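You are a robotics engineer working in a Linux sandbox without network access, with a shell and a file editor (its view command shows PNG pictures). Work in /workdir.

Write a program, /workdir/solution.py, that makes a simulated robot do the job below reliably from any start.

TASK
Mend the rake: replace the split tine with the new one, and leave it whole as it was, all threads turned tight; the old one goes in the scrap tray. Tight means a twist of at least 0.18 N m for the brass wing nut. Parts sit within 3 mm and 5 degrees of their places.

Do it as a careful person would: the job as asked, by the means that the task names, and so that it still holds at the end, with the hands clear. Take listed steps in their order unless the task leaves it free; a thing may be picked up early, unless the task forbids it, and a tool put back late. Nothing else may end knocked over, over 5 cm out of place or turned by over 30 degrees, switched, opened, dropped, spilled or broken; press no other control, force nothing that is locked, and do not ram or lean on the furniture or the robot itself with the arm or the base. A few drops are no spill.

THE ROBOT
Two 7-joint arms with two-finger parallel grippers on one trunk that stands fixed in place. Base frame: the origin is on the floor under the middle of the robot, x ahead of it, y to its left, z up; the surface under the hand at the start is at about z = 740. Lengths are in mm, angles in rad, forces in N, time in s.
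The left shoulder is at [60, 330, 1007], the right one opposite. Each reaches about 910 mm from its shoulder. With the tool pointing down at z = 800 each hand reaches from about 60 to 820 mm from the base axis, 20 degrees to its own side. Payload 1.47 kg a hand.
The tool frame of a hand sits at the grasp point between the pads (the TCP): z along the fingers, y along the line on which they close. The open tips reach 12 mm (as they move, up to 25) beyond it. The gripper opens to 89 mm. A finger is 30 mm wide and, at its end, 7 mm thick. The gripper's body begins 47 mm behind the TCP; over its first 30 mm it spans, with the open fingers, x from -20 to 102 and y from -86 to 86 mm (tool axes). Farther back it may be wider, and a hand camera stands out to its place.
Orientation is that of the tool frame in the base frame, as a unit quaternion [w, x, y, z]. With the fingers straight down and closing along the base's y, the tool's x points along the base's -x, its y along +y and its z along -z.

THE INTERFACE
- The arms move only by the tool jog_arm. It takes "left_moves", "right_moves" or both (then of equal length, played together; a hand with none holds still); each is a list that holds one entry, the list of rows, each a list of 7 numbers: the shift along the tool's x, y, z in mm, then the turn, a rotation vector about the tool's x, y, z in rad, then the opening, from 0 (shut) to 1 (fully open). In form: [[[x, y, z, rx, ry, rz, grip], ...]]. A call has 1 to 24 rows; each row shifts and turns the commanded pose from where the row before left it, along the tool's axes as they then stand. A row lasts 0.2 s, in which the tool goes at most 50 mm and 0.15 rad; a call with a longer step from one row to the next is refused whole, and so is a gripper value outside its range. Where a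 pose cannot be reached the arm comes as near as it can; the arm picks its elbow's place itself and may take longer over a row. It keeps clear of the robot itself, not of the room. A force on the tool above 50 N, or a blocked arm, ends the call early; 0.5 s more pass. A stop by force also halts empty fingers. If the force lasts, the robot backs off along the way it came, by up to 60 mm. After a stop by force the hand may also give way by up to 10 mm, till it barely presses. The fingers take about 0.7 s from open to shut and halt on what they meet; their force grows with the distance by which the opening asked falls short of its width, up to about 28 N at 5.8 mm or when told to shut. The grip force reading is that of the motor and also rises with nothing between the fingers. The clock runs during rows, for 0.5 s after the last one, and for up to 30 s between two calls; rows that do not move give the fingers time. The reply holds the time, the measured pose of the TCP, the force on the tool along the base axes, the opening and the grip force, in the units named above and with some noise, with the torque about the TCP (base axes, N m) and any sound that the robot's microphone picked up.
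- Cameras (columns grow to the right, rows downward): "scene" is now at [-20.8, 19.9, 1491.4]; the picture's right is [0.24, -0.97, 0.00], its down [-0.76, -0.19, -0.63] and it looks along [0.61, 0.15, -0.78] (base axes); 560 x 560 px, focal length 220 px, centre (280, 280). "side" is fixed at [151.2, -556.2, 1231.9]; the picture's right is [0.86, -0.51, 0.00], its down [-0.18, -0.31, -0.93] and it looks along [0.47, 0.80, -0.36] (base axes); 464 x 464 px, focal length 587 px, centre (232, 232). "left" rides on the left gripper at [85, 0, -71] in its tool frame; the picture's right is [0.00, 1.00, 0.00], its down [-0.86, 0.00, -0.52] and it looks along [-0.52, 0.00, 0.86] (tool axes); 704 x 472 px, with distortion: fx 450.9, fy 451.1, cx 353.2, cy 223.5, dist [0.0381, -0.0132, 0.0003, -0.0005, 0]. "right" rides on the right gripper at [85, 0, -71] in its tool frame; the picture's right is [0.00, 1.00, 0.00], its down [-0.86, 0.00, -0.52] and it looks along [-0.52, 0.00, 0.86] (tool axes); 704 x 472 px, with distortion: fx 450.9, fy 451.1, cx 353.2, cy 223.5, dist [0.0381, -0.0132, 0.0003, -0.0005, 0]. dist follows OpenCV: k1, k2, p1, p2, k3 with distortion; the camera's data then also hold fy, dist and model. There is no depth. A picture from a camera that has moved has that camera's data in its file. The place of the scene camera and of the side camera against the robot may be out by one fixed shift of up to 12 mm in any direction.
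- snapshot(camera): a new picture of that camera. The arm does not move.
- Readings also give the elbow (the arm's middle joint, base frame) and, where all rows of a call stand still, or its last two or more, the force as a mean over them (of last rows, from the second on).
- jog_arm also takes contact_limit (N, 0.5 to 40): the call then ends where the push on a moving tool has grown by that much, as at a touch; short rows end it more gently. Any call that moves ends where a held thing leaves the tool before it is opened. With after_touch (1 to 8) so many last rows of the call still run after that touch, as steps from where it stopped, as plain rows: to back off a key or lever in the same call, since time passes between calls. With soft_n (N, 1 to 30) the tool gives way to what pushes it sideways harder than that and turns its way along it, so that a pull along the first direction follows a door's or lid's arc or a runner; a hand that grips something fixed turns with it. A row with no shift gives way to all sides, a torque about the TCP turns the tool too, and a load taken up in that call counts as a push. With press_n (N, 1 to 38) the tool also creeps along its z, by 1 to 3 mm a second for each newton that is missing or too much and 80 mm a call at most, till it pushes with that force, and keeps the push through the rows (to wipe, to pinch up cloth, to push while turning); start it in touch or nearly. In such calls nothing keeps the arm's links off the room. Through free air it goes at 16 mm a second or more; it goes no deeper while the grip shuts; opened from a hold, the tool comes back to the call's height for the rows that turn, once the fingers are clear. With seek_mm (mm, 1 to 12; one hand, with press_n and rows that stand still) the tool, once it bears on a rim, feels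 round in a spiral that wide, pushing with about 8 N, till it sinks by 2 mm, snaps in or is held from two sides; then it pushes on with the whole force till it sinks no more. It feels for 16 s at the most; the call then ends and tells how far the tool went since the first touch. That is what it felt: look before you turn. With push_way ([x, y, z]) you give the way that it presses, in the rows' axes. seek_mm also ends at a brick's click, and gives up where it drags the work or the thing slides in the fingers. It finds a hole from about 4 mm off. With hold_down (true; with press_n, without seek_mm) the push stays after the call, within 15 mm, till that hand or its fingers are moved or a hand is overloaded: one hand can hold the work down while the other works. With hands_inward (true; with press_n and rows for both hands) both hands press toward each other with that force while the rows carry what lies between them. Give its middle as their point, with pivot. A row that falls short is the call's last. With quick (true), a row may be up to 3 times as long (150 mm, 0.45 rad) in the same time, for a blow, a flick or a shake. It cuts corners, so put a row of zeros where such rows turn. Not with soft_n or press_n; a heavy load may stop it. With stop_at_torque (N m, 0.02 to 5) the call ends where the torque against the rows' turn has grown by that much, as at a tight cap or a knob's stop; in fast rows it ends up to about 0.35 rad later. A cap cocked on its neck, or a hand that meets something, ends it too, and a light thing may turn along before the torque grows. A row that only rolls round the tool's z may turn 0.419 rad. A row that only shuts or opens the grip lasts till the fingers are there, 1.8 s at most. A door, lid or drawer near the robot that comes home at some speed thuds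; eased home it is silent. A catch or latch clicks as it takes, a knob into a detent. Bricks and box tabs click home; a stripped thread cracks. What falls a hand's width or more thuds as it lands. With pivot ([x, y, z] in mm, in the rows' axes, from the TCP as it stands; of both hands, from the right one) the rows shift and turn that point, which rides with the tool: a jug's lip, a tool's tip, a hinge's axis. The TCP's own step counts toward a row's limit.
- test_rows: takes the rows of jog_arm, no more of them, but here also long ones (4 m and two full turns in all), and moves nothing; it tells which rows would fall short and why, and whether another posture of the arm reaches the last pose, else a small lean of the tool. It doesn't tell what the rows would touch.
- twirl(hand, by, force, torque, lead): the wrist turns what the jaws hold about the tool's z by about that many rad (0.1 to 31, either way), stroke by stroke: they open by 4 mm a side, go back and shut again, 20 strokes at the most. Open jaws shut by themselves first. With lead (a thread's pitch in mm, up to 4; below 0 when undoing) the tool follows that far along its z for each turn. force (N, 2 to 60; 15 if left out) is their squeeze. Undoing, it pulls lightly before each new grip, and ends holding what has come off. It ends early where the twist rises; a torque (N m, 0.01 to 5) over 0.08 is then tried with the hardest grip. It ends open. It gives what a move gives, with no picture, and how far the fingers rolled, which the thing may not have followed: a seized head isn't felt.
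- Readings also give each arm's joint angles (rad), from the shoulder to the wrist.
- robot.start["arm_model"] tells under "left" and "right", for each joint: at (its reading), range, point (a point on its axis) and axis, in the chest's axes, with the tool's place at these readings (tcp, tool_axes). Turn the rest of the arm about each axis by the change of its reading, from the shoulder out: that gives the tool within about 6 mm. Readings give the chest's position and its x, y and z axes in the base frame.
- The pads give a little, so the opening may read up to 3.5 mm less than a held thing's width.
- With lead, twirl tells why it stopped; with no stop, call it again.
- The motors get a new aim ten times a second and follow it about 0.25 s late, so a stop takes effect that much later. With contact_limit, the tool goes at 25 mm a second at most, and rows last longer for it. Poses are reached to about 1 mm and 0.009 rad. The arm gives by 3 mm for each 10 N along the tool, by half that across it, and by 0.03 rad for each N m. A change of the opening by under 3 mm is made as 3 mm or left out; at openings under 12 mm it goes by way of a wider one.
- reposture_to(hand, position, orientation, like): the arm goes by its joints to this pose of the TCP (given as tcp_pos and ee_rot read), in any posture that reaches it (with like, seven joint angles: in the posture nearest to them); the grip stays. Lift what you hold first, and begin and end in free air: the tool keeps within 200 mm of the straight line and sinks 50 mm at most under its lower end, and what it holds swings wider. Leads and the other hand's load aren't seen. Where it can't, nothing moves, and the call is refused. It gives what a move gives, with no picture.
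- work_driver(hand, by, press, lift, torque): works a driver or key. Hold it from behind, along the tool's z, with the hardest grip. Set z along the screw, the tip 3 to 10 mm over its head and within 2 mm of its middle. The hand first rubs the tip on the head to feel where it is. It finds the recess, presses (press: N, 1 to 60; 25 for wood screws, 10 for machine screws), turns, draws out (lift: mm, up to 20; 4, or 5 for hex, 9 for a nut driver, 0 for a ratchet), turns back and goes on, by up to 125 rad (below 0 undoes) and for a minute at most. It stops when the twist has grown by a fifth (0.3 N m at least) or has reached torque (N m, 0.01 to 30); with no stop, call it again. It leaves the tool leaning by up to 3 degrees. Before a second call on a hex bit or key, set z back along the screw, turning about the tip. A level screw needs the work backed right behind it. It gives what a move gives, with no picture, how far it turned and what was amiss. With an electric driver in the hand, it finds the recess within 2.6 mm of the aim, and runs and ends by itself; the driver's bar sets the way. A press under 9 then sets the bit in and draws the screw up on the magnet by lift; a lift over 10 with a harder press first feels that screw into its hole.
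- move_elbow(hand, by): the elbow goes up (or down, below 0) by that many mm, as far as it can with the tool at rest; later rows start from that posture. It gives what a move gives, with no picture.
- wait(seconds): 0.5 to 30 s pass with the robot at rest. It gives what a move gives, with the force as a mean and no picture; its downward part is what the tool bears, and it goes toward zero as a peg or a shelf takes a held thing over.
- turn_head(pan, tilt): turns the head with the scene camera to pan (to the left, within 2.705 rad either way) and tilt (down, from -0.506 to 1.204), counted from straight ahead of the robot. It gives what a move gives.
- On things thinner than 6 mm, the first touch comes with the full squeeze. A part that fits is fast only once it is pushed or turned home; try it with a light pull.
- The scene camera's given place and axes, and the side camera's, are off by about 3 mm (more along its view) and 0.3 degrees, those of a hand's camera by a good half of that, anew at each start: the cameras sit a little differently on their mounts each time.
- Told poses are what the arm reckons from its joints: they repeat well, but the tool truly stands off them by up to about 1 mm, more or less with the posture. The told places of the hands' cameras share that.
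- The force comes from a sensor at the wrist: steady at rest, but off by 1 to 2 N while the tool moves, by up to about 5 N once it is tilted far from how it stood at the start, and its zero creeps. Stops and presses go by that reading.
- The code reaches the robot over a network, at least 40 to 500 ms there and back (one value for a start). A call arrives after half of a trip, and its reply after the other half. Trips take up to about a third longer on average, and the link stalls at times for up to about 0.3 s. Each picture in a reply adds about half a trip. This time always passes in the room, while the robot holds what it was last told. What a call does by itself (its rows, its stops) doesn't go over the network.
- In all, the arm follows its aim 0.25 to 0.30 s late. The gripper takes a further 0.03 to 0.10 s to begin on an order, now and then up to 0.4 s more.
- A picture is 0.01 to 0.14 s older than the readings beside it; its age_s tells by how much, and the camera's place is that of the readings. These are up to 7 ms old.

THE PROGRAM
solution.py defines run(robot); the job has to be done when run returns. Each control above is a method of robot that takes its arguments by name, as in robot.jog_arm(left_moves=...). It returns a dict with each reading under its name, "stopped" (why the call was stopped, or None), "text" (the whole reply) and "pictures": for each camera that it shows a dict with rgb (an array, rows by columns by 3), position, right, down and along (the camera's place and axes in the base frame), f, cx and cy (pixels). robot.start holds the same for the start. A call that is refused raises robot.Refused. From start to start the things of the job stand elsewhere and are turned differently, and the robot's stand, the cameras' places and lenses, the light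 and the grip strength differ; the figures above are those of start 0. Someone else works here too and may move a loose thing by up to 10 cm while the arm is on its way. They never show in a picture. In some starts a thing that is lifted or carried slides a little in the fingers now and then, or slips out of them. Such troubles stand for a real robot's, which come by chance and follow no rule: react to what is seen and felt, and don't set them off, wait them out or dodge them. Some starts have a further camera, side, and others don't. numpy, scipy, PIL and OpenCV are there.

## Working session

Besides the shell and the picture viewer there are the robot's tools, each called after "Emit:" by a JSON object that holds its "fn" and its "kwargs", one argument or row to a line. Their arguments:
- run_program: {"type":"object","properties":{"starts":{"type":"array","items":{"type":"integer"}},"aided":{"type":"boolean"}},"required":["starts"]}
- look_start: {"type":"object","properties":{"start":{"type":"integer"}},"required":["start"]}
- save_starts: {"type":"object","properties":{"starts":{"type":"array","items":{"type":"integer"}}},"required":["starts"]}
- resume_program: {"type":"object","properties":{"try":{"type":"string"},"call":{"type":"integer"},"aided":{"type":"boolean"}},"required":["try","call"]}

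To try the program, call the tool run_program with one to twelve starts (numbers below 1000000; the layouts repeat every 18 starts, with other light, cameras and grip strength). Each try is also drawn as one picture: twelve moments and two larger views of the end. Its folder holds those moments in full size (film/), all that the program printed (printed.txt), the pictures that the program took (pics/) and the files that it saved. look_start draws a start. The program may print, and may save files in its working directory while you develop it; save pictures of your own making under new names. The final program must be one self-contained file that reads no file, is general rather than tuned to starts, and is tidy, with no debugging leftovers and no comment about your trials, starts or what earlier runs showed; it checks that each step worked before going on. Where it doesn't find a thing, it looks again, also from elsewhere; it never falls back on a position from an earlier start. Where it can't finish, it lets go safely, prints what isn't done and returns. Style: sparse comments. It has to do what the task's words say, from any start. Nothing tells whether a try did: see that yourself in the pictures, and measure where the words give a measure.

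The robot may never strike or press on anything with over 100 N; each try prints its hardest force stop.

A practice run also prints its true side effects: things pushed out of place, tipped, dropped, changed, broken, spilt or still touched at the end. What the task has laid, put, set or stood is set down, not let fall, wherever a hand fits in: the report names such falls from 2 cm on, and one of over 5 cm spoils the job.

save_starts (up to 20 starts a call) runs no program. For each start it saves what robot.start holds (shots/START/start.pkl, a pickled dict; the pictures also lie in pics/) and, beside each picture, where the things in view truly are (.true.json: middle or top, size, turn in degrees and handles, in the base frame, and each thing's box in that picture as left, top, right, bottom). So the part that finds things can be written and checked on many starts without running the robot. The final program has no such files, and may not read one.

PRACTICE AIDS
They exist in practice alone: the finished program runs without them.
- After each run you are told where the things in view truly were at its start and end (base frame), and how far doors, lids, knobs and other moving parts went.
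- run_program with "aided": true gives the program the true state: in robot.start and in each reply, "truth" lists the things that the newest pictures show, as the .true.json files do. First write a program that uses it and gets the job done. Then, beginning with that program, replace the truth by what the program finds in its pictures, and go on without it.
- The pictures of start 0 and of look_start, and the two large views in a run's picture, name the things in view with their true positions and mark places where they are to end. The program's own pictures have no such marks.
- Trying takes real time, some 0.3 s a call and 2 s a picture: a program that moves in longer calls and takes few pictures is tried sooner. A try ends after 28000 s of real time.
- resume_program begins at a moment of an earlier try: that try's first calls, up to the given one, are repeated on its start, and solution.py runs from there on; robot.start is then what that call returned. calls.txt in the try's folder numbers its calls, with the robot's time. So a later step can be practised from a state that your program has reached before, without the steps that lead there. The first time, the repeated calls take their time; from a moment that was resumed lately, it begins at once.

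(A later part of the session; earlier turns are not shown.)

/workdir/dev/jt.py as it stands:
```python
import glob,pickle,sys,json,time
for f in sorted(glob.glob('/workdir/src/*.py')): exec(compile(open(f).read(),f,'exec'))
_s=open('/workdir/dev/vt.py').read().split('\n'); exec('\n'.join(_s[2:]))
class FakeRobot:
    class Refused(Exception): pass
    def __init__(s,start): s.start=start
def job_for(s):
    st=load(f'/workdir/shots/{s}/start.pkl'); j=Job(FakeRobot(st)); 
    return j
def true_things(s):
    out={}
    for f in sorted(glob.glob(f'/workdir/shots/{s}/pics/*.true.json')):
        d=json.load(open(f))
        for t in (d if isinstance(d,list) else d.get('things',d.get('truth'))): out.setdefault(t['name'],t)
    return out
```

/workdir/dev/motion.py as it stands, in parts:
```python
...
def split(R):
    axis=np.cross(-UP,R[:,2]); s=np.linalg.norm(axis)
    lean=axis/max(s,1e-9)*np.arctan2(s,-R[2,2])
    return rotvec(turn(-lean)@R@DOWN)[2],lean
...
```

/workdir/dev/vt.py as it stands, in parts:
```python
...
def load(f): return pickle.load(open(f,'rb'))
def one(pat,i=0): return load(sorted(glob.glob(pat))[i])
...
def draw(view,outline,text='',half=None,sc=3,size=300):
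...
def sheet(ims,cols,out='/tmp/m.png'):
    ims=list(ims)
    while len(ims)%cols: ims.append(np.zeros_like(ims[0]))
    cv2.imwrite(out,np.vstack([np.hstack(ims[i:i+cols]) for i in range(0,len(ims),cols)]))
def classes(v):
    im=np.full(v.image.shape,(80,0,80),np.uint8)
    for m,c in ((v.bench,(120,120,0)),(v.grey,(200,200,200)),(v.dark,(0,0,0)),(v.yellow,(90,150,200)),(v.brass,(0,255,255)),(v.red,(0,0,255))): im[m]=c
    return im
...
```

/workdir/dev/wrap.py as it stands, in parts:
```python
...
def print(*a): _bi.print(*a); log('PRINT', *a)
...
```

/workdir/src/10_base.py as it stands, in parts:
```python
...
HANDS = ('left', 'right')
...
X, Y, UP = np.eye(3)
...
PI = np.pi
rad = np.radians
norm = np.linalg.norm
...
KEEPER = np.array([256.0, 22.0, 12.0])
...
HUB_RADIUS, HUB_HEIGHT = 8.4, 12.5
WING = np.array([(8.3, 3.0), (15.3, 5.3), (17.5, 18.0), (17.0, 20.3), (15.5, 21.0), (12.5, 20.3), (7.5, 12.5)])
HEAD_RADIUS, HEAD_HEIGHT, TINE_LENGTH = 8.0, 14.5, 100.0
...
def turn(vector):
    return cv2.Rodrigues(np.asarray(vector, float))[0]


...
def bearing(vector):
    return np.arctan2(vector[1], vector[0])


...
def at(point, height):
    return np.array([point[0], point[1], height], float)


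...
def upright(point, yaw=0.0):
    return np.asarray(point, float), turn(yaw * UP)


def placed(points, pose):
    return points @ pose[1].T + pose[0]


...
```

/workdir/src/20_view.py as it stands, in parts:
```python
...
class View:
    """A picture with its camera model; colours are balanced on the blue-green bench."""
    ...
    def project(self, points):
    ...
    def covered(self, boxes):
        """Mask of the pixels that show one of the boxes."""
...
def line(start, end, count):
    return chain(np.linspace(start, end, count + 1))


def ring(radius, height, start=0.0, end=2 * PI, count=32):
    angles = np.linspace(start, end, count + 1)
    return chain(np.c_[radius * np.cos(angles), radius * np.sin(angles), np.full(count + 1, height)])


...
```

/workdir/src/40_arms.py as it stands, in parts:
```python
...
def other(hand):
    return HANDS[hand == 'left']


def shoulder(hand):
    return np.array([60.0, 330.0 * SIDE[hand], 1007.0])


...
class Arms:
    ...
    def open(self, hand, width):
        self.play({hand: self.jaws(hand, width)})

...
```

View /tmp/m.png

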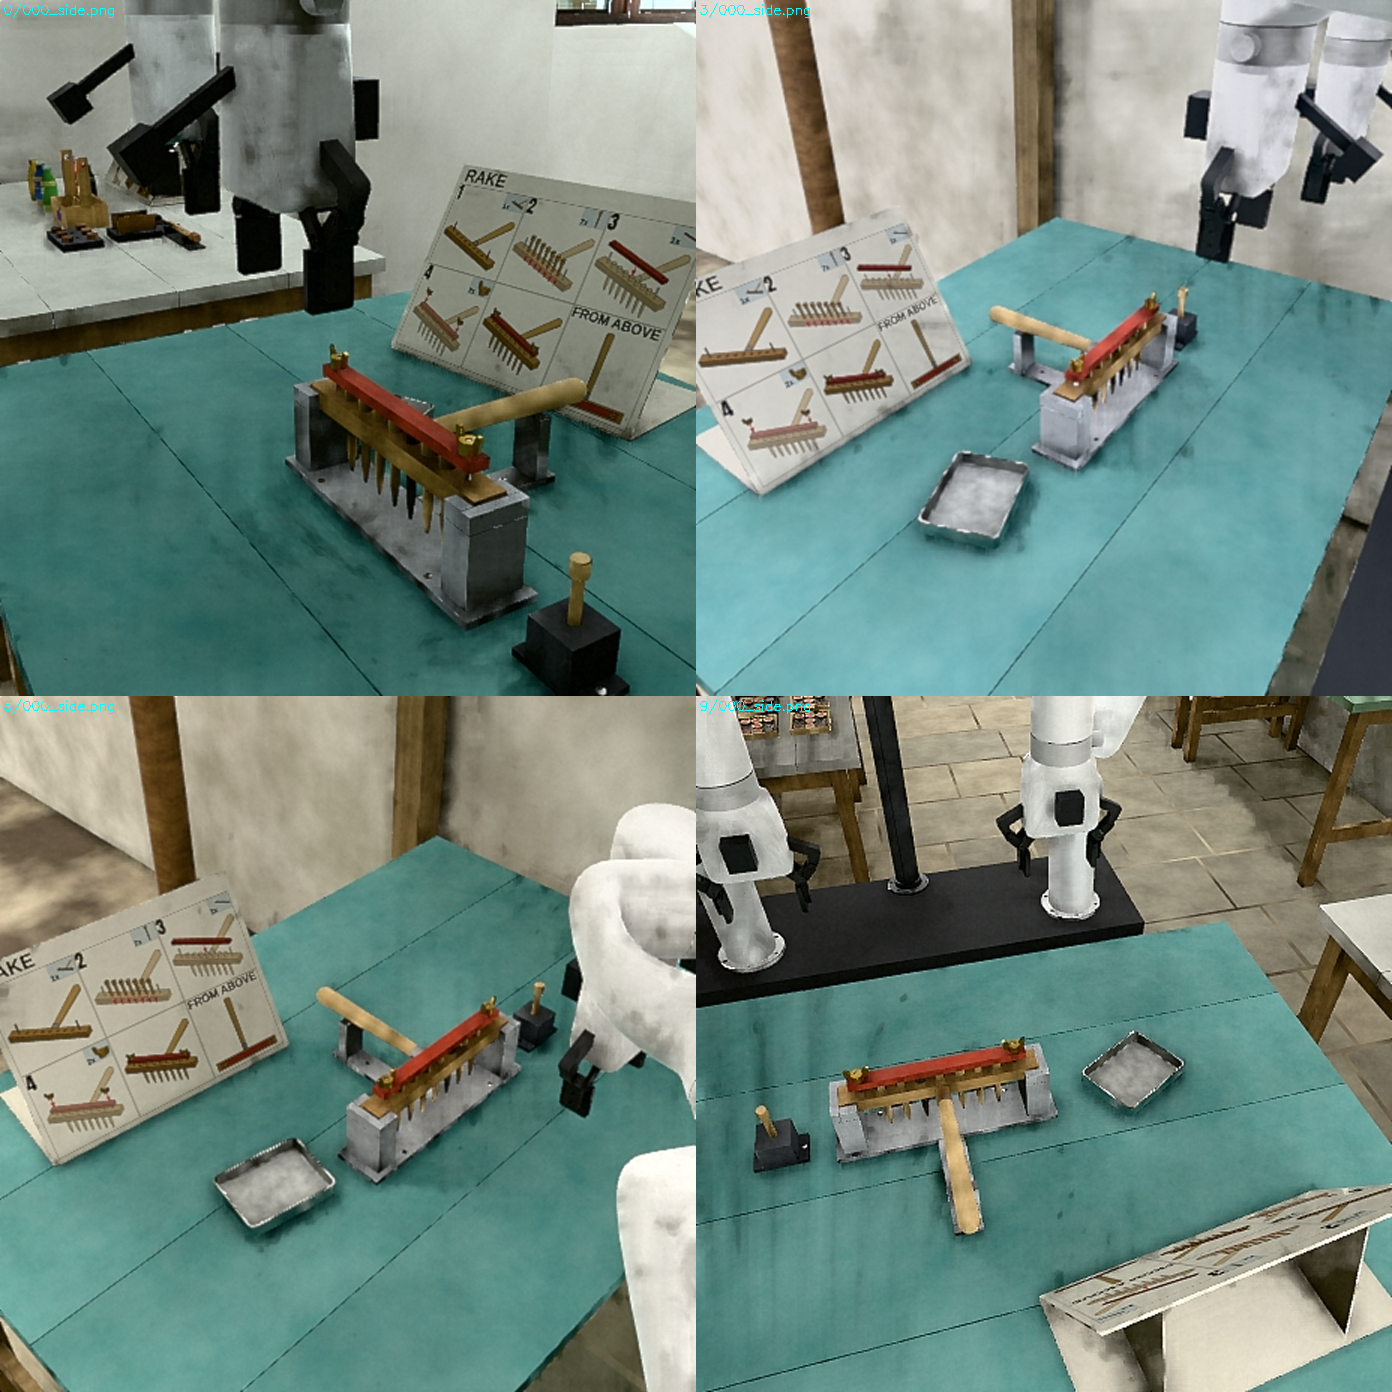

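```bash
cd /workdir; cat > /tmp/a.py <<'E'
exec(open('/workdir/dev/jt.py').read())
import itertools
B=[((-40,-172,0),(40,172,8)),((-30,124,0),(30,162,102)),((-30,-162,0),(30,-124,102)),((-17,-145,82),(17,145,108)),((-8,-92,22),(8,92,122)),
   ((-3,109,108),(3,115,146)),((-3,-115,108),(3,-109,146)),((15,-13,85),(245,13,145)),((40,-20,0),(215,20,8)),((175,-17,0),(205,17,115))]
def wire(v,rake,B,sc=1):
    im=cv2.resize(v.image[:,:,::-1].clip(0,255).astype(np.uint8),None,fx=sc,fy=sc,interpolation=cv2.INTER_CUBIC)
    for lo,hi in B:
        c=np.array(list(itertools.product(*zip(lo,hi))),float)
        for i in range(8):
            for j in range(i):
                if bin(i^j).count('1')==1:
                    P=placed(np.linspace(c[i],c[j],8),rake)
                    if ((P-v.eye)@v.axes[2]).min()>20: cv2.polylines(im,[(((v.project(P)+.5)*sc-.5)*16).astype(np.int32)],False,(255,0,255),1,cv2.LINE_AA,4)
    return im
ims=[]
for f in ['runs/012_start327/147_*','runs/012_start327/073_*','runs/012_start327/092_*','runs/012_start327/109_*']:
    d=one(f); ims.append(wire(View(d['pic'],d['err']),d['rake'],B))
sheet(ims,2)
E
python3 /tmp/a.py
```

```text
(no output)
```

View /tmp/m.png

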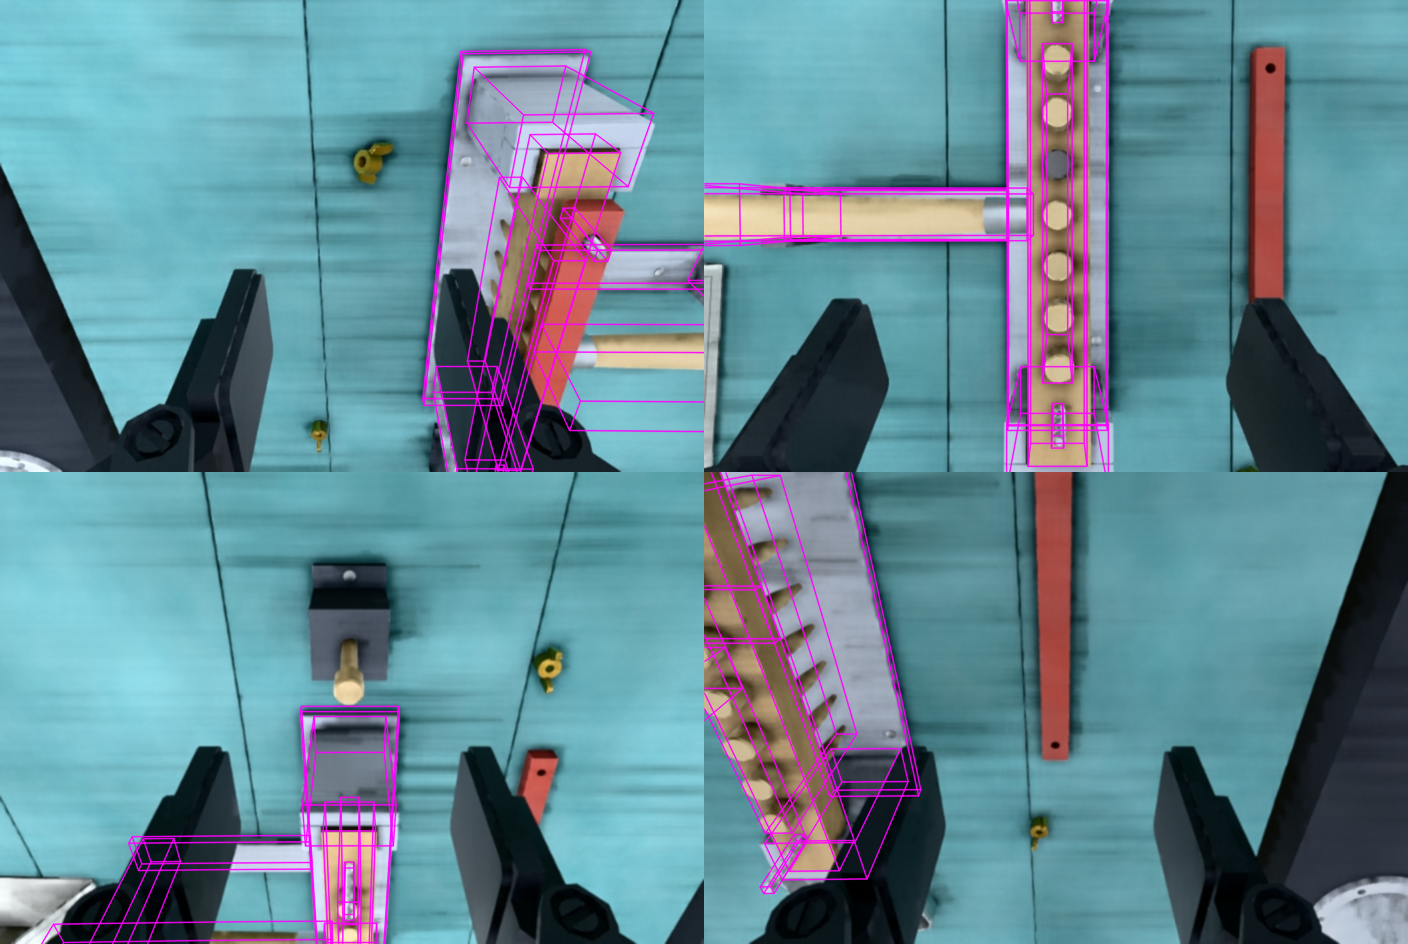

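```bash
cd /workdir; cp -r src /tmp/src_v12; mkdir -p bak; cp -r src bak/src_012; cat > src/35_loose.py <<'E'

# ---------------------------------------------------------------- parts that lie anyhow

def rod(*stations):
    return np.vstack([ring(radius, height, count=14)[:, 0] for radius, height in stations])


def corners(low, high):
    return np.stack(np.meshgrid(*zip(low, high)), -1).reshape(-1, 3).astype(float)


class Part:
    """A part as convex pieces, with the attitudes in which it rests and a test for its colour."""

    def __init__(self, name, pieces, rests, colour):
        self.name, self.colour, self.rests = name, colour, rests
        self.points, self.cuts = np.vstack(pieces), np.cumsum([len(piece) for piece in pieces])[:-1]
        self.middle = (self.points.min(0) + self.points.max(0)) / 2
        self.size = np.ptp(self.points, axis=0).max()

    def foot(self, pose):
        return placed(self.points, pose)[:, 2].min()

    def resting(self, point, rotation):
        """The pose with the part's middle over a point and its foot at the point's height."""
        origin = at(point - rotation @ self.middle, 0)
        return at(origin, point[2] - self.foot((origin, rotation))), rotation


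NUT = Part('nut', [rod((HUB_RADIUS, 0), (HUB_RADIUS, HUB_HEIGHT))]
           + [np.array([(end * r, face, z) for r, z in WING for face in (1.85, -1.85)]) for end in (1, -1)],
           [np.eye(3), turn(rad(128) * X), turn(PI * X)] + [turn(rad(roll) * Y) @ turn(PI / 2 * X) for roll in (-22, 0, 22)],
           lambda view: view.brass)
STRIP = Part('keeper', [corners(KEEPER * [-0.5, -0.5, -1], KEEPER * [0.5, 0.5, 0])], [np.eye(3), turn(PI / 2 * X)],
             lambda view: view.red)
TINE = [rod((HEAD_RADIUS, 0), (HEAD_RADIUS, -HEAD_HEIGHT)), rod((5, -HEAD_HEIGHT), (5, -73), (1.8, -TINE_LENGTH))]
NEW_TINE = Part('new tine', TINE, [turn(rad(87) * Y)], lambda view: view.yellow & ~view.brass)
SPLIT_TINE = Part('split tine', TINE, [turn(rad(87) * Y)], lambda view: ~view.bench & ~view.yellow & ~view.red & (view.light < 0.6))


class Patch:
    """The pixels of a part's colour around a point, and those that surely show something else."""

    def __init__(self, view, part, shown, hidden, point):
        self.view, self.part, self.other = view, part, ~shown & ~hidden
        count, labels = cv2.connectedComponents(shown.astype(np.uint8))
        close = view.covered([(upright(point), -part.size / 3 * np.ones(3), part.size / 3 * np.ones(3))])
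        self.shown = shown & np.isin(labels, np.unique(labels[close & shown]))
        self.area = self.shown.sum()

    def overlap(self, pose):
        """The numbers of pixels in which silhouette and colour agree, and in which either is found."""
        pixels = self.view.project(placed(self.part.points, pose))
        low, high = (np.clip(edge, 0, self.view.size).astype(int) for edge in (pixels.min(0) - 1, pixels.max(0) + 2))
        if (high <= low).any():
            return 0, self.area
        drawn, window = np.zeros((high - low)[::-1], np.uint8), np.s_[low[1]:high[1], low[0]:high[0]]
        for piece in np.split((16 * (pixels - low)).astype(np.int32), self.part.cuts):
            cv2.fillConvexPoly(drawn, cv2.convexHull(piece), 1, shift=4)
        return np.count_nonzero(drawn & self.shown[window]), self.area + np.count_nonzero(drawn & self.other[window])


def fit_silhouette(part, patches, point):
    """The pose, on about the level of the point, that fits the patches best, and their match from 0 to 1."""
    def match(pose):
        both, either = np.sum([patch.overlap(pose) for patch in patches], 0)
        return both / max(either, 1)

    def improve(pose, moves, steps):
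        best = match(pose)
        for step in steps:
            for _ in range(12):
                middle, before = placed(part.middle, pose), best
                for move in np.vstack([moves, -moves]) * step:
                    spin = turn(move[3:] * 2.5 / part.size)
                    trial = middle + move[:3] + spin @ (pose[0] - middle), spin @ pose[1]
                    if (score := match(trial)) > best:
                        best, pose = score, trial
                if best == before:
                    break
        return best, pose

    level_moves, fits = np.eye(6)[[0, 1, 5]], []
    for rest in part.rests:
        starts = [part.resting(point, turn(yaw * UP) @ rest) for yaw in rad(np.arange(0, 360, 400 / max(part.size, 20)))]
        starts.sort(key=match)
        others = [pose for pose in starts if (pose[1] @ starts[-1][1].T)[0, 0] < 0]
        fits += [improve(pose, level_moves, part.size / np.array([12, 30, 80])) for pose in (starts[-1], others[-1])]
    fits.sort(key=lambda fit: -fit[0])
    if len(patches) > 1:
        freed = [improve(pose, np.eye(6), (4, 2, 1, 0.5)) for _, pose in fits[:4]]
        fits += [(score - 0.05, pose) for score, pose in freed]
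    return max(fits, key=lambda fit: fit[0])[::-1]
E
cat > /tmp/a.py <<'E'
exec(open('/workdir/dev/jt.py').read())
def sil(v,part,pose):
    out=[]
    P=placed(part.points,pose); px=v.project(P)
    for p,q in zip(np.split(P,part.cuts),np.split(px,part.cuts)):
        h=cv2.convexHull(q.astype(np.float32),returnPoints=False)[:,0]; h=np.r_[h,h[0]]
        out+=[line(p[a],p[b],1+int(norm(p[a]-p[b])/2)) for a,b in zip(h,h[1:])]
    return np.vstack(out)
ims=[];cl=[]
for f,pt in [('143',(473,78,740)),('147',(473,78,740)),('149',(473,78,740)),('131',(420,194,740)),('129',(420,194,740))]:
    d=one(f'runs/012_start327/{f}_*'); v=View(d['pic'],d['err']); pt=np.array(pt,float)
    pa=Patch(v,NUT,v.yellow,v.dark,pt+8*UP); t=time.time()
    pose,m=fit_silhouette(NUT,[pa],pt); print(f,pose[0],np.degrees(np.arccos(pose[1][2,2])),np.degrees(bearing(pose[1][:,0])),m,time.time()-t)
    o=sil(v,NUT,pose); ims.append(draw(v,o,f'{m:.2f}',size=260)); w=copy.copy(v); w.image=classes(v)[:,:,::-1].astype(np.float32); cl.append(draw(w,o,size=260))
sheet(ims+cl,5)
E
python3 /tmp/a.py
```

```text
143 [465.05  82.57 754.39] 128.0 60.81262509569867 0.928462709284627 0.0711984634399414
147 [464.53  81.98 754.39] 128.0 62.006287168887894 0.9111747851002865 0.07226753234863281
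149 [465.47  80.98 754.39] 128.0 65.58727338845554 0.9411878133436175 0.08116960525512695
131 [421.18 194.87 740.  ] 0.0 -110.36192168121238 0.8487858719646799 0.07273125648498535
129 [420.34 193.27 740.  ] 0.0 -113.3460768641854 0.8647959183673469 0.05898475646972656
```

View /tmp/m.png

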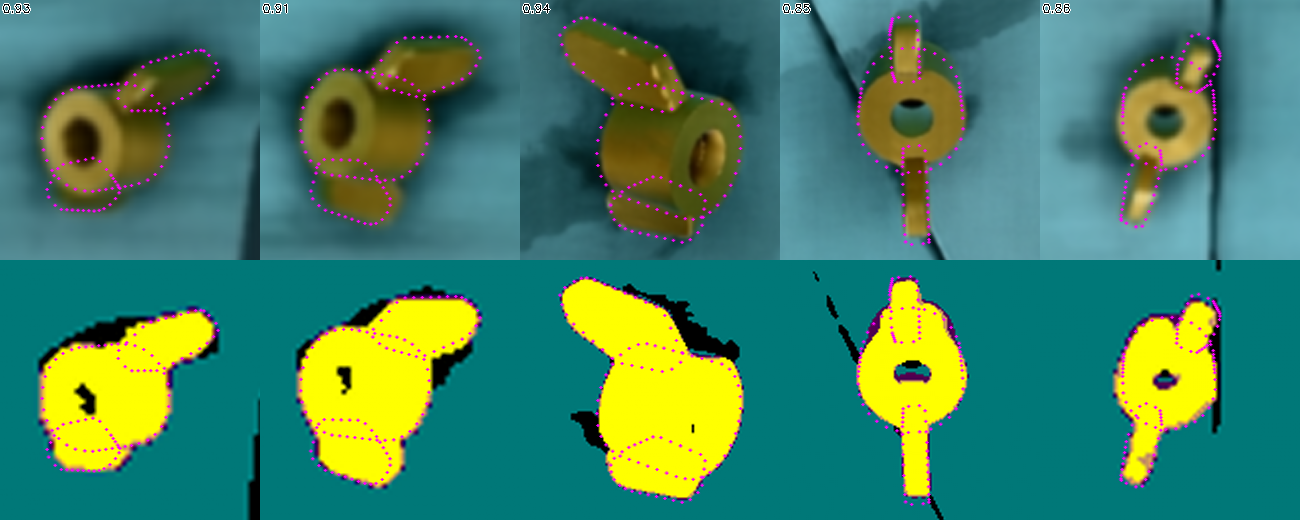

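```bash
cd /workdir; cat > /tmp/a.py <<'E'
exec(open('/workdir/dev/jt.py').read())
for r in sorted(glob.glob('runs/01[12]_start*')+glob.glob('runs/008*')):
    J={h:[] for h in HANDS}
    for f in sorted(glob.glob(r+'/*.pkl')):
        d=load(f)
        if 'rep' in d:
            for h in HANDS: J[h].append(d['rep'][h+'_joint angles'])
    if J['left']: print(r[5:],*[(h[0],np.array(J[h])[:,:3].min(0),np.array(J[h])[:,:3].max(0)) for h in HANDS])
print([j['range'] for j in load('shots/0/start.pkl')['arm_model']['left']['joints']] if 'joints' in load('shots/0/start.pkl')['arm_model']['left'] else load('shots/0/start.pkl')['arm_model']['left'])
ims=[]
for f in ['runs/012_start327/147_*','runs/012_start301/*_search-look_down_right*','runs/012_start334/*lay_in_tray*']:
    d=one(f,-1); v=View(d['pic'],d['err']); c=classes(v); c[SPLIT_TINE.colour(v)&~v.dark]=(255,0,255); ims+=[v.image[:,:,::-1].astype(np.uint8),c]
sheet([cv2.resize(i,None,fx=.8,fy=.8) for i in ims],2)
E
python3 /tmp/a.py | sed 's/array//g; s/  */ /g' | cut -c1-600
```

```text
008_start200 ('l', ([-0.11, -0.55, -0.2 ]), ([0.52, 1.02, 0.9 ])) ('r', ([ 0.12, -0.77, -1.22]), ([ 1.39, 0.9 , -0.25]))
008_start206 ('l', ([-0.25, -1.34, -1.56]), ([1.92, 0.73, 0.93])) ('r', ([-0.25, -0.59, -0.97]), ([1.06, 0.65, 0.35]))
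008_start210 ('l', ([-0.11, -0.59, -0.47]), ([1. , 0.77, 1.04])) ('r', ([-0.13, -0.56, -1.39]), ([1.34, 0.63, 0.07]))
008_start213 ('l', ([-0.23, -0.15, -0.57]), ([0.54, 0.36, 0.66])) ('r', ([-0.24, 0.02, -0.62]), ([0.98, 0.41, 0.33]))
011_start0 ('l', ([ 0.02, 0.17, -0.04]), ([0.36, 0.27, 0.26])) ('r', ([ 0.41, 0.34, -0.41]), ([0.85, 0.49, 0.08]))
011_start5 ('l', ([-0.2 , 0.63, 0.25]), ([0.21, 0.79, 0.81])) ('r', ([ 0.45, 0.64, -0.69]), ([ 0.79, 0.83, -0.14]))
012_start301 ('l', ([-0.28, -0.6 , -0.68]), ([0.94, 0.73, 0.99])) ('r', ([-0.09, -0.6 , -1.07]), ([1.11, 0.71, 0.23]))
012_start305 ('l', ([-0.03, -0.71, -1.04]), ([1.57, 0.67, 0.87])) ('r', ([-0.36, -0.55, -0.81]), ([0.93, 0.27, 0.34]))
012_start312 ('l', ([ 0.14, -0.92, -1.66]), ([1.89, 0.74, 0.23])) ('r', ([-0.23, -0.57, -0.74]), ([0.94, 0.63, 0.43]))
012_start319 ('l', ([-0.03, -0.7 , -1.86]), ([2.14, 0.67, 0.58])) ('r', ([ 0.01, -0.63, -1.26]), ([1.18, 0.85, 0.12]))
012_start327 ('l', ([ 0.16, -1.67, -2.07]), ([2.79, 0.54, 0.32])) ('r', ([-0.14, -0.57, -0.88]), ([1.13, 0.41, 0.3 ]))
012_start334 ('l', ([-0.09, -0.68, -2.01]), ([2.27, 0.66, 0.67])) ('r', ([-0.14, -0.59, -1.06]), ([1.1 , 0.7 , 0.24]))
012_start340 ('l', ([-0.15, -0.17, -0.53]), ([0.61, 0.71, 0.43])) ('r', ([-0.14, -0.59, -0.7 ]), ([0.78, 0.82, 0.31]))
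012_start347 ('l', ([ 0.01, -1.27, -2.26]), ([2.92, 0.8 , 0.43])) ('r', ([-0.07, -0.77, -0.76]), ([0.93, 0.88, 0.24]))
{'at': [1.15, -0.45553, -0.63844, 2.06595, -0.26738, 1.4556, -2.54801], 'range': [[-3.05433, 3.05433], [-2.02458, 2.05949], [-3.05433, 3.05433], [-0.05236, 3.15905], [-3.05433, 3.05433], [-1.65806, 3.10669], [-3.05433, 3.05433]], 'point': [[60.0, 330.0, 0.0], [60.0, 330.0, 0.0], [7.4, 447.6, 263.1], [51.4, 425.9, 281.7], [351.9, 247.6, 316.2], [351.9, 247.6, 316.2], [414.9, 205.1, 219.2]], 'axis': [[0.0, 0.0, -1.0], [0.9128, 0.4085, 0.0], [0.1797, -0.4015, -0.8981], [0.5144, 0.8165, -0.2621], [-0.8232, 0.5558, 0.1159], [0.5596, 0.8287, 0.0003], [0.0005, -0.0007, 1.0]], 'slides': [False, False,
```

View /tmp/m.png

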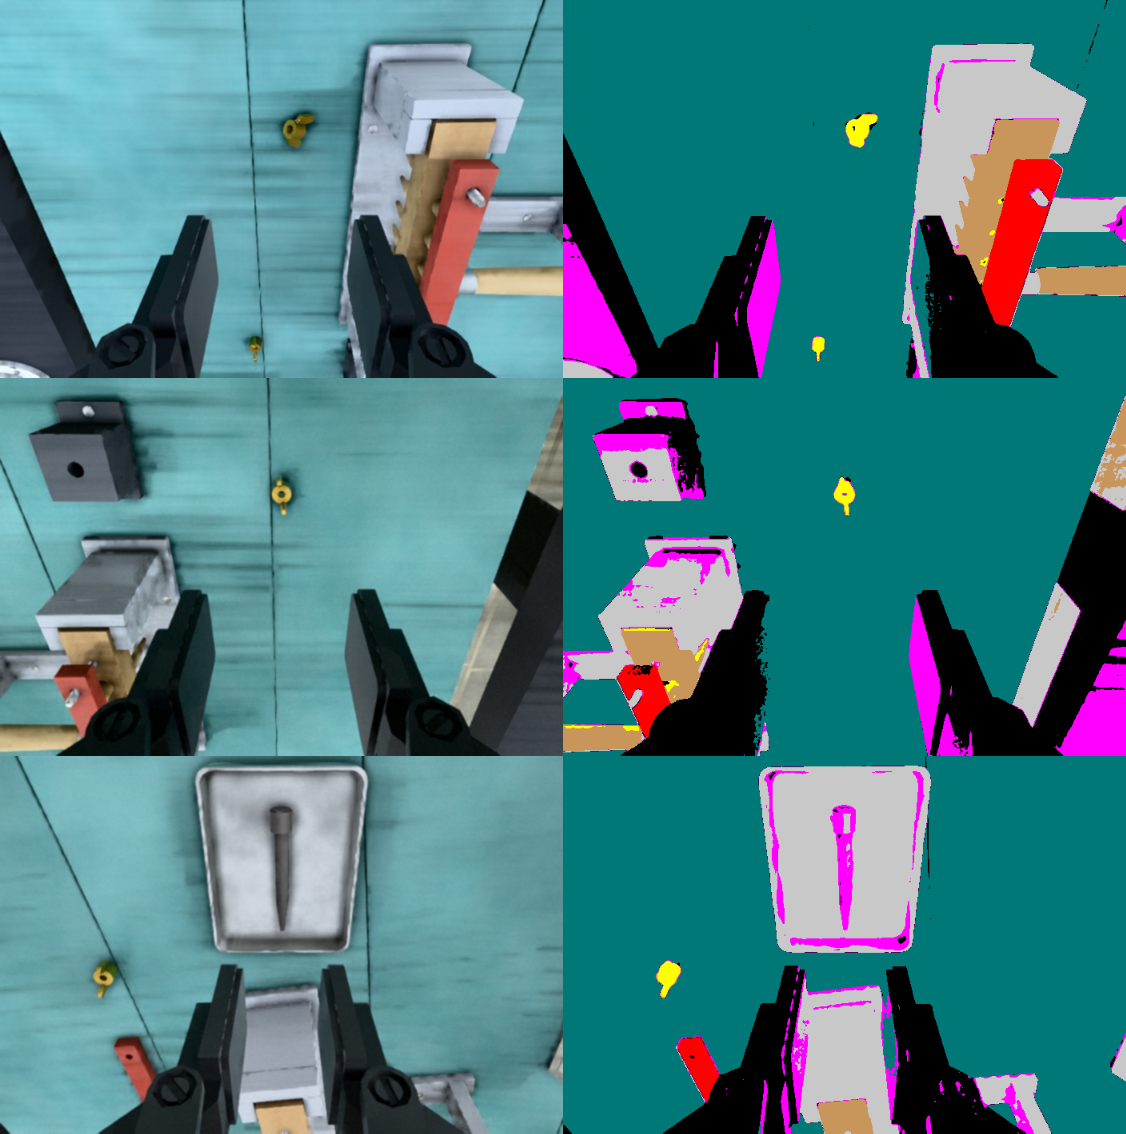

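```bash
cd /workdir; cat > /tmp/a.py <<'E'
exec(open('/workdir/dev/jt.py').read())
for r in ['runs/012_start347','runs/012_start327','runs/012_start334']:
    last=None
    for f in sorted(glob.glob(r+'/*.pkl')):
        d=load(f); j=d['rep']['left_joint angles']; p=np.array(d['rep']['left_tcp_pos'])
        if j!=last and (abs(j[0])>1.0 or (last and abs(last[0])>1.0)): print(f[14:45],p.round(),int(norm((p-shoulder('left'))[:2])),np.array(j),int(d['rep']['left_elbow'][2]))
        last=j
E
python3 /tmp/a.py | sed 's/  */ /g'; grep -rn "test_rows\|move_elbow\|reposture" --include=*.py . | grep -v "^./runs" | head; grep -h -A3 "test_rows" runs/00*/printed.txt runs/00*/calls.txt | head
```

```text
347/178_measure_nuts-sight_nuts [670. 142. 936.] 638 [ 2.77 -0.99 -1.89 1.21 -0.92 1.52 -0.84] 1153
347/181_measure_nuts-sight_nuts [670. 141. 937.] 638 [ 2.9 -0.79 -2.26 1.24 -0.59 1.36 2.17] 1189
347/235_still_on_stud-look_down [670. 116. 936.] 646 [ 2.92 -0.88 -2.15 1.17 -0.71 1.43 2.25] 1172
347/238_still_on_stud-look_down [ 381. 340. 1016.] 321 [ 1.07 -0.86 -0.79 2.35 -0.56 1.49 2.1 ] 1226
347/240_measure_nuts-sight_nuts [670. 141. 936.] 638 [ 2.74 -1.27 -1.48 1.19 -1.33 1.76 -0.74] 1098
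347/243_measure_nuts-sight_nuts [670. 140. 936.] 639 [ 2.75 -1.15 -1.66 1.18 -1.15 1.66 2.37] 1124
347/267_measure_nuts-sight_nuts [671. 140. 936.] 639 [ 2.76 -1.27 -1.48 1.17 -1.33 1.77 -0.75] 1097
347/270_measure_nuts-sight_nuts [670. 141. 936.] 638 [ 2.74 -1.14 -1.67 1.2 -1.14 1.64 2.37] 1125
327/075_search-look_down_left.p [568. 315. 980.] 508 [ 1.1 0.28 -1.19 1.85 0.28 1.19 1.4 ] 1283
327/077_scrap_split_tine-draw_t [568. -43. 928.] 630 [ 0.86 0.45 -0.42 1.71 0.83 0.93 -1.55] 1251
327/090_lay_in_tray-look_down_l [604. 288. 940.] 545 [ 1.02 0.54 -1.15 1.75 0.53 1.2 1.62] 1248
327/092_search-look_down_right. [604. 288. 940.] 545 [ 1.02 0.54 -1.15 1.75 0.53 1.2 1.62] 1248
327/094_fit_new_tine-draw_tine_ [604. 288. 940.] 545 [ 1.02 0.54 -1.15 1.75 0.53 1.2 1.62] 1248
327/101__main-fit_new_tine_righ [603. 288. 940.] 545 [ 1.02 0.54 -1.15 1.75 0.53 1.2 1.62] 1248
327/117_refit_keeper-align_keep [569. 91. 951.] 562 [ 1.27 0.53 -1.04 1.66 0.48 1.23 1.7 ] 1246
327/120_refit_keeper-align_keep [569. 91. 951.] 562 [ 1.27 0.53 -1.04 1.66 0.48 1.23 1.7 ] 1246
327/127_keeper_on_rake-look_dow [ 380. 340. 1017.] 320 [ 1.06 -0.87 -0.79 2.36 -0.57 1.49 2.11] 1225
327/129_search-look_down_left.p [419. 230. 979.] 372 [ 1.32 -0.56 -0.89 2.32 -0.46 1.24 2.24] 1272
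327/131_seat_nut-fetch_nut_left [430. 217. 807.] 387 [ 1.93 -1.35 -1.49 2.42 -1.36 1.46 -0.79] 1074
327/141_still_on_stud-look_down [569. 68. 936.] 572 [ 2.79 -0.62 -2.07 1.62 -0.57 1.25 2.41] 1229
327/143_search-look_down_left.p [420. 229. 981.] 374 [ 1.4 -0.62 -0.94 2.31 -0.52 1.28 2.29] 1263
327/145_search-look_down_left.p [419. 159. 980.] 397 [ 2.09 -1.14 -1.11 2.17 -0.96 1.67 -0.32] 1151
327/147_search-look_down_left.p [459. 125. 980.] 448 [ 1.85 -0.3 -1.26 2.08 -0.31 1.17 2.29] 1291
327/149_seat_nut-fetch_nut_left [475. 98. 809.] 475 [ 2.47 -1.14 -1.64 2.11 -1.35 1.42 -0.76] 1126
327/153_search-look_down_left.p [464. 116. 981.] 457 [ 2.04 -0.4 -1.39 2.03 -0.42 1.22 2.39] 1280
327/155_seat_nut-fetch_nut_left [477. 99. 809.] 476 [ 2.47 -1.24 -1.59 2.1 -1.41 1.51 -0.75] 1103
327/159_search-look_down_left.p [465. 116. 980.] 458 [ 2.12 -0.59 -1.38 2.02 -0.6 1.31 2.53] 1256
327/161_seat_nut-fetch_nut_left [476. 99. 809.] 476 [ 2.47 -1.35 -1.53 2.1 -1.48 1.62 -0.74] 1072
327/165_search-look_down_left.p [466. 117. 981.] 458 [ 2.2 -0.81 -1.34 1.99 -0.79 1.45 2.67] 1218
327/167_seat_nut-fetch_nut_left [474. 97. 808.] 475 [ 2.49 -1.46 -1.48 2.08 -1.53 1.73 -0.63] 1042
327/171_search-look_down_left.p [466. 116. 980.] 458 [ 2.27 -0.99 -1.28 1.97 -0.94 1.58 2.76] 1179
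327/173_seat_nut-fetch_nut_left [500. 97. 806.] 497 [ 2.46 -1.67 -1.4 2. -1.59 1.78 -1.48] 985
334/138_seat_nut-fetch_nut_left [479. 215. 808.] 434 [ 2.27 -0.37 -2.01 2.34 -0.53 0.7 -1.27] 1272
334/144_screw_nuts-seat_nut_lef [622. 65. 922.] 620 [ 0.92 0.66 -0.69 1.39 0.43 1.25 1.76] 1213
34 46.3 s test_rows
```

```bash
cd /workdir; grep -H "fetch_nut ->" runs/012*/log.txt | sed 's/ x=.*//; s/runs.012_start//; s/log.txt//' ; sed -n '/^136 /,/^156 /p' runs/012_start334/log.txt | sed 's/  */ /g; s/; the commanded.*//' | cut -c1-190
```

```text
301/:       fetch_nut -> <[ 0.29 -0.54 26.5 ] z=[0.0, 0.003, -1.0]
301/:       fetch_nut -> <[ 0.41 -0.38 26.6 ] z=[-0.003, -0.0, -1.0]
305/:       fetch_nut -> <[-0.19  0.37 27.  ] z=[0.009, 0.001, -1.0]
305/:       fetch_nut -> <[ 0.08  0.76 26.7 ] z=[-0.003, -0.0, -1.0]
312/:       fetch_nut -> <[ 0.41 -0.82 27.  ] z=[-0.006, 0.001, -1.0]
312/:       fetch_nut -> <[-0.72 -0.54 26.8 ] z=[0.004, -0.004, -1.0]
319/:       fetch_nut -> <[-0.16  0.02 27.2 ] z=[-0.003, -0.002, -1.0]
319/:       fetch_nut -> <[ 0.74  0.29 27.5 ] z=[0.0, -0.003, -1.0]
327/:       fetch_nut -> <[ 0.79  0.22 26.5 ] z=[0.002, 0.004, -1.0]
334/:       fetch_nut -> <[-0.33 -0.15 27.2 ] z=[0.001, -0.002, -1.0]
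334/:       fetch_nut -> <[ 0.64  0.35 27.2 ] z=[-0.003, -0.003, -1.0]
340/:       fetch_nut -> <[-0.09 -0.24 27.3 ] z=[0.0, 0.003, -1.0]
340/:       fetch_nut -> <[ 0.53  0.17 26.2 ] z=[0.003, 0.003, -1.0]
347/:       fetch_nut -> <[ 0.43 -0.05 27.6 ] z=[0.0, 0.0, -1.0]
347/:       fetch_nut -> <[-0.53 -0.26 26.7 ] z=[0.004, -0.001, -1.0]
136 snap left _main.screw_nuts.seat_nut.fetch_nut.search.look_down
 see_nut -> ([470.98 193.3 740. ], 1.222)
137 seat_nut.fetch_nut.travel t=291.5 l p=[479.3, 215.4, 807.5] y=70.0 l=[-0.1 -0.1] F=[0.1, 0.3, 0.6] T=0.01 w=34.4
138 snap left _main.screw_nuts.seat_nut.fetch_nut
 see_nut -> ([471.38 193.42 740. ], 1.187)
139 fetch_nut.reach_for.go t=292.9 l p=[471.0, 194.5, 791.8] y=70.0 l=[-0.1 -0.1] F=[0.0, 0.4, 0.5] T=0.01 w=34.4
140 fetch_nut.reach_for.feel t=294.8 l p=[471.1, 193.2, 767.2] y=70.0 l=[-0.1 -0.1] F=[0.0, 0.1, 0.4] T=0.0 w=34.4
141 seat_nut.fetch_nut.grip t=296.0 l p=[471.1, 193.2, 767.2] y=70.0 l=[-0.1 -0.1] F=[0.1, 0.2, 0.5] T=0.0 w=16.8
 fetch_nut -> <[-0.33 -0.15 27.2 ] z=[0.001, -0.002, -1.0] x=[-0.999, -0.036, -0.001]>
142 seat_nut.travel.travel t=299.5 l p=[471.0, 193.1, 767.2] y=70.0 l=[-0.1 -0.1] F=[0.1, 0.0, 0.4] T=0.01 w=16.8
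142 seat_nut.travel.travel t=299.5 r p=[380.6, -340.7, 1015.7] y=90.2 l=[ 0.2 -0.1] F=[-0.2, -0.2, -0.3] T=0.01 w=36.0
143 screw_nuts.seat_nut.travel t=304.7 l p=[621.5, 65.2, 921.9] y=269.2 l=[0. 0.3] F=[0.0, 0.1, 0.1] T=0.0 w=16.8
144 snap left _main.screw_nuts.seat_nut
 fit_held -> (<[-1.92 0.15 27.48] z=[0.03, -0.002, -1.0] x=[-0.999, -0.036, -0.03]>, 0.820)
 see_stud -> [620.78 91.41 886. ]
145 screw_nuts.seat_nut.go t=306.8 l p=[620.7, 93.2, 918.4] y=269.7 l=[-0. -0.2] F=[0.0, 0.4, 0.2] T=0.01 w=16.8
146 screw_nuts.seat_nut.feel t=308.9 l p=[620.4, 92.9, 907.1] y=269.8 l=[ 0.1 -0.2] F=[0.3, 0.1, 0.9] T=0.02 w=16.8
 >> stopped in row 7 (left hand): the force on the tool changed by as much as was asked
 sink_nut -> True
147 screw_nuts.seat_nut.open t=310.0 l p=[620.4, 92.9, 907.0] y=269.8 l=[ 0.1 -0.2] F=[-0.1, 0.2, 0.5] T=0.01 w=45.6
148 seat_nut.rise.go t=311.7 l p=[620.8, 93.3, 935.4] y=269.8 l=[0. 0.2] F=[0.0, 0.2, 0.3] T=0.0 w=45.6
149 search.look_down.travel t=314.3 r p=[468.8, -270.3, 979.6] y=89.8 l=[0.1 0.1] F=[0.4, -0.3, -0.6] T=0.02 w=46.1
150 snap right _main.screw_nuts.seat_nut.fetch_nut.search.look_down
 see_nut -> ([ 470.05 -235.12 740. ], 1.501)
151 seat_nut.fetch_nut.travel t=317.3 r p=[472.4, -210.3, 807.4] y=85.9 l=[-0.1 0.1] F=[0.2, 0.2, -0.7] T=0.02 w=33.9
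152 snap right _main.screw_nuts.seat_nut.fetch_nut
 see_nut -> None
PRINT Trying again: the nut is no longer where it was.
153 _main.clear_hands.go t=318.9 l p=[620.9, 93.0, 935.2] y=269.8 l=[0. 0.2] F=[0.3, 0.2, 0.4] T=0.01 w=45.6
154 _main.clear_hands.go t=321.3 r p=[471.8, -210.3, 935.4] y=85.9 l=[-0. -0.2] F=[0.4, -0.3, -0.7] T=0.01 w=33.9
155 search.look_down.travel t=323.7 r p=[470.4, -270.0, 979.8] y=89.6 l=[-0.4 0.1] F=[0.2, -0.1, -0.7] T=0.02 w=46.1
156 snap right _main.screw_nuts.seat_nut.fetch_nut.search.look_down
```

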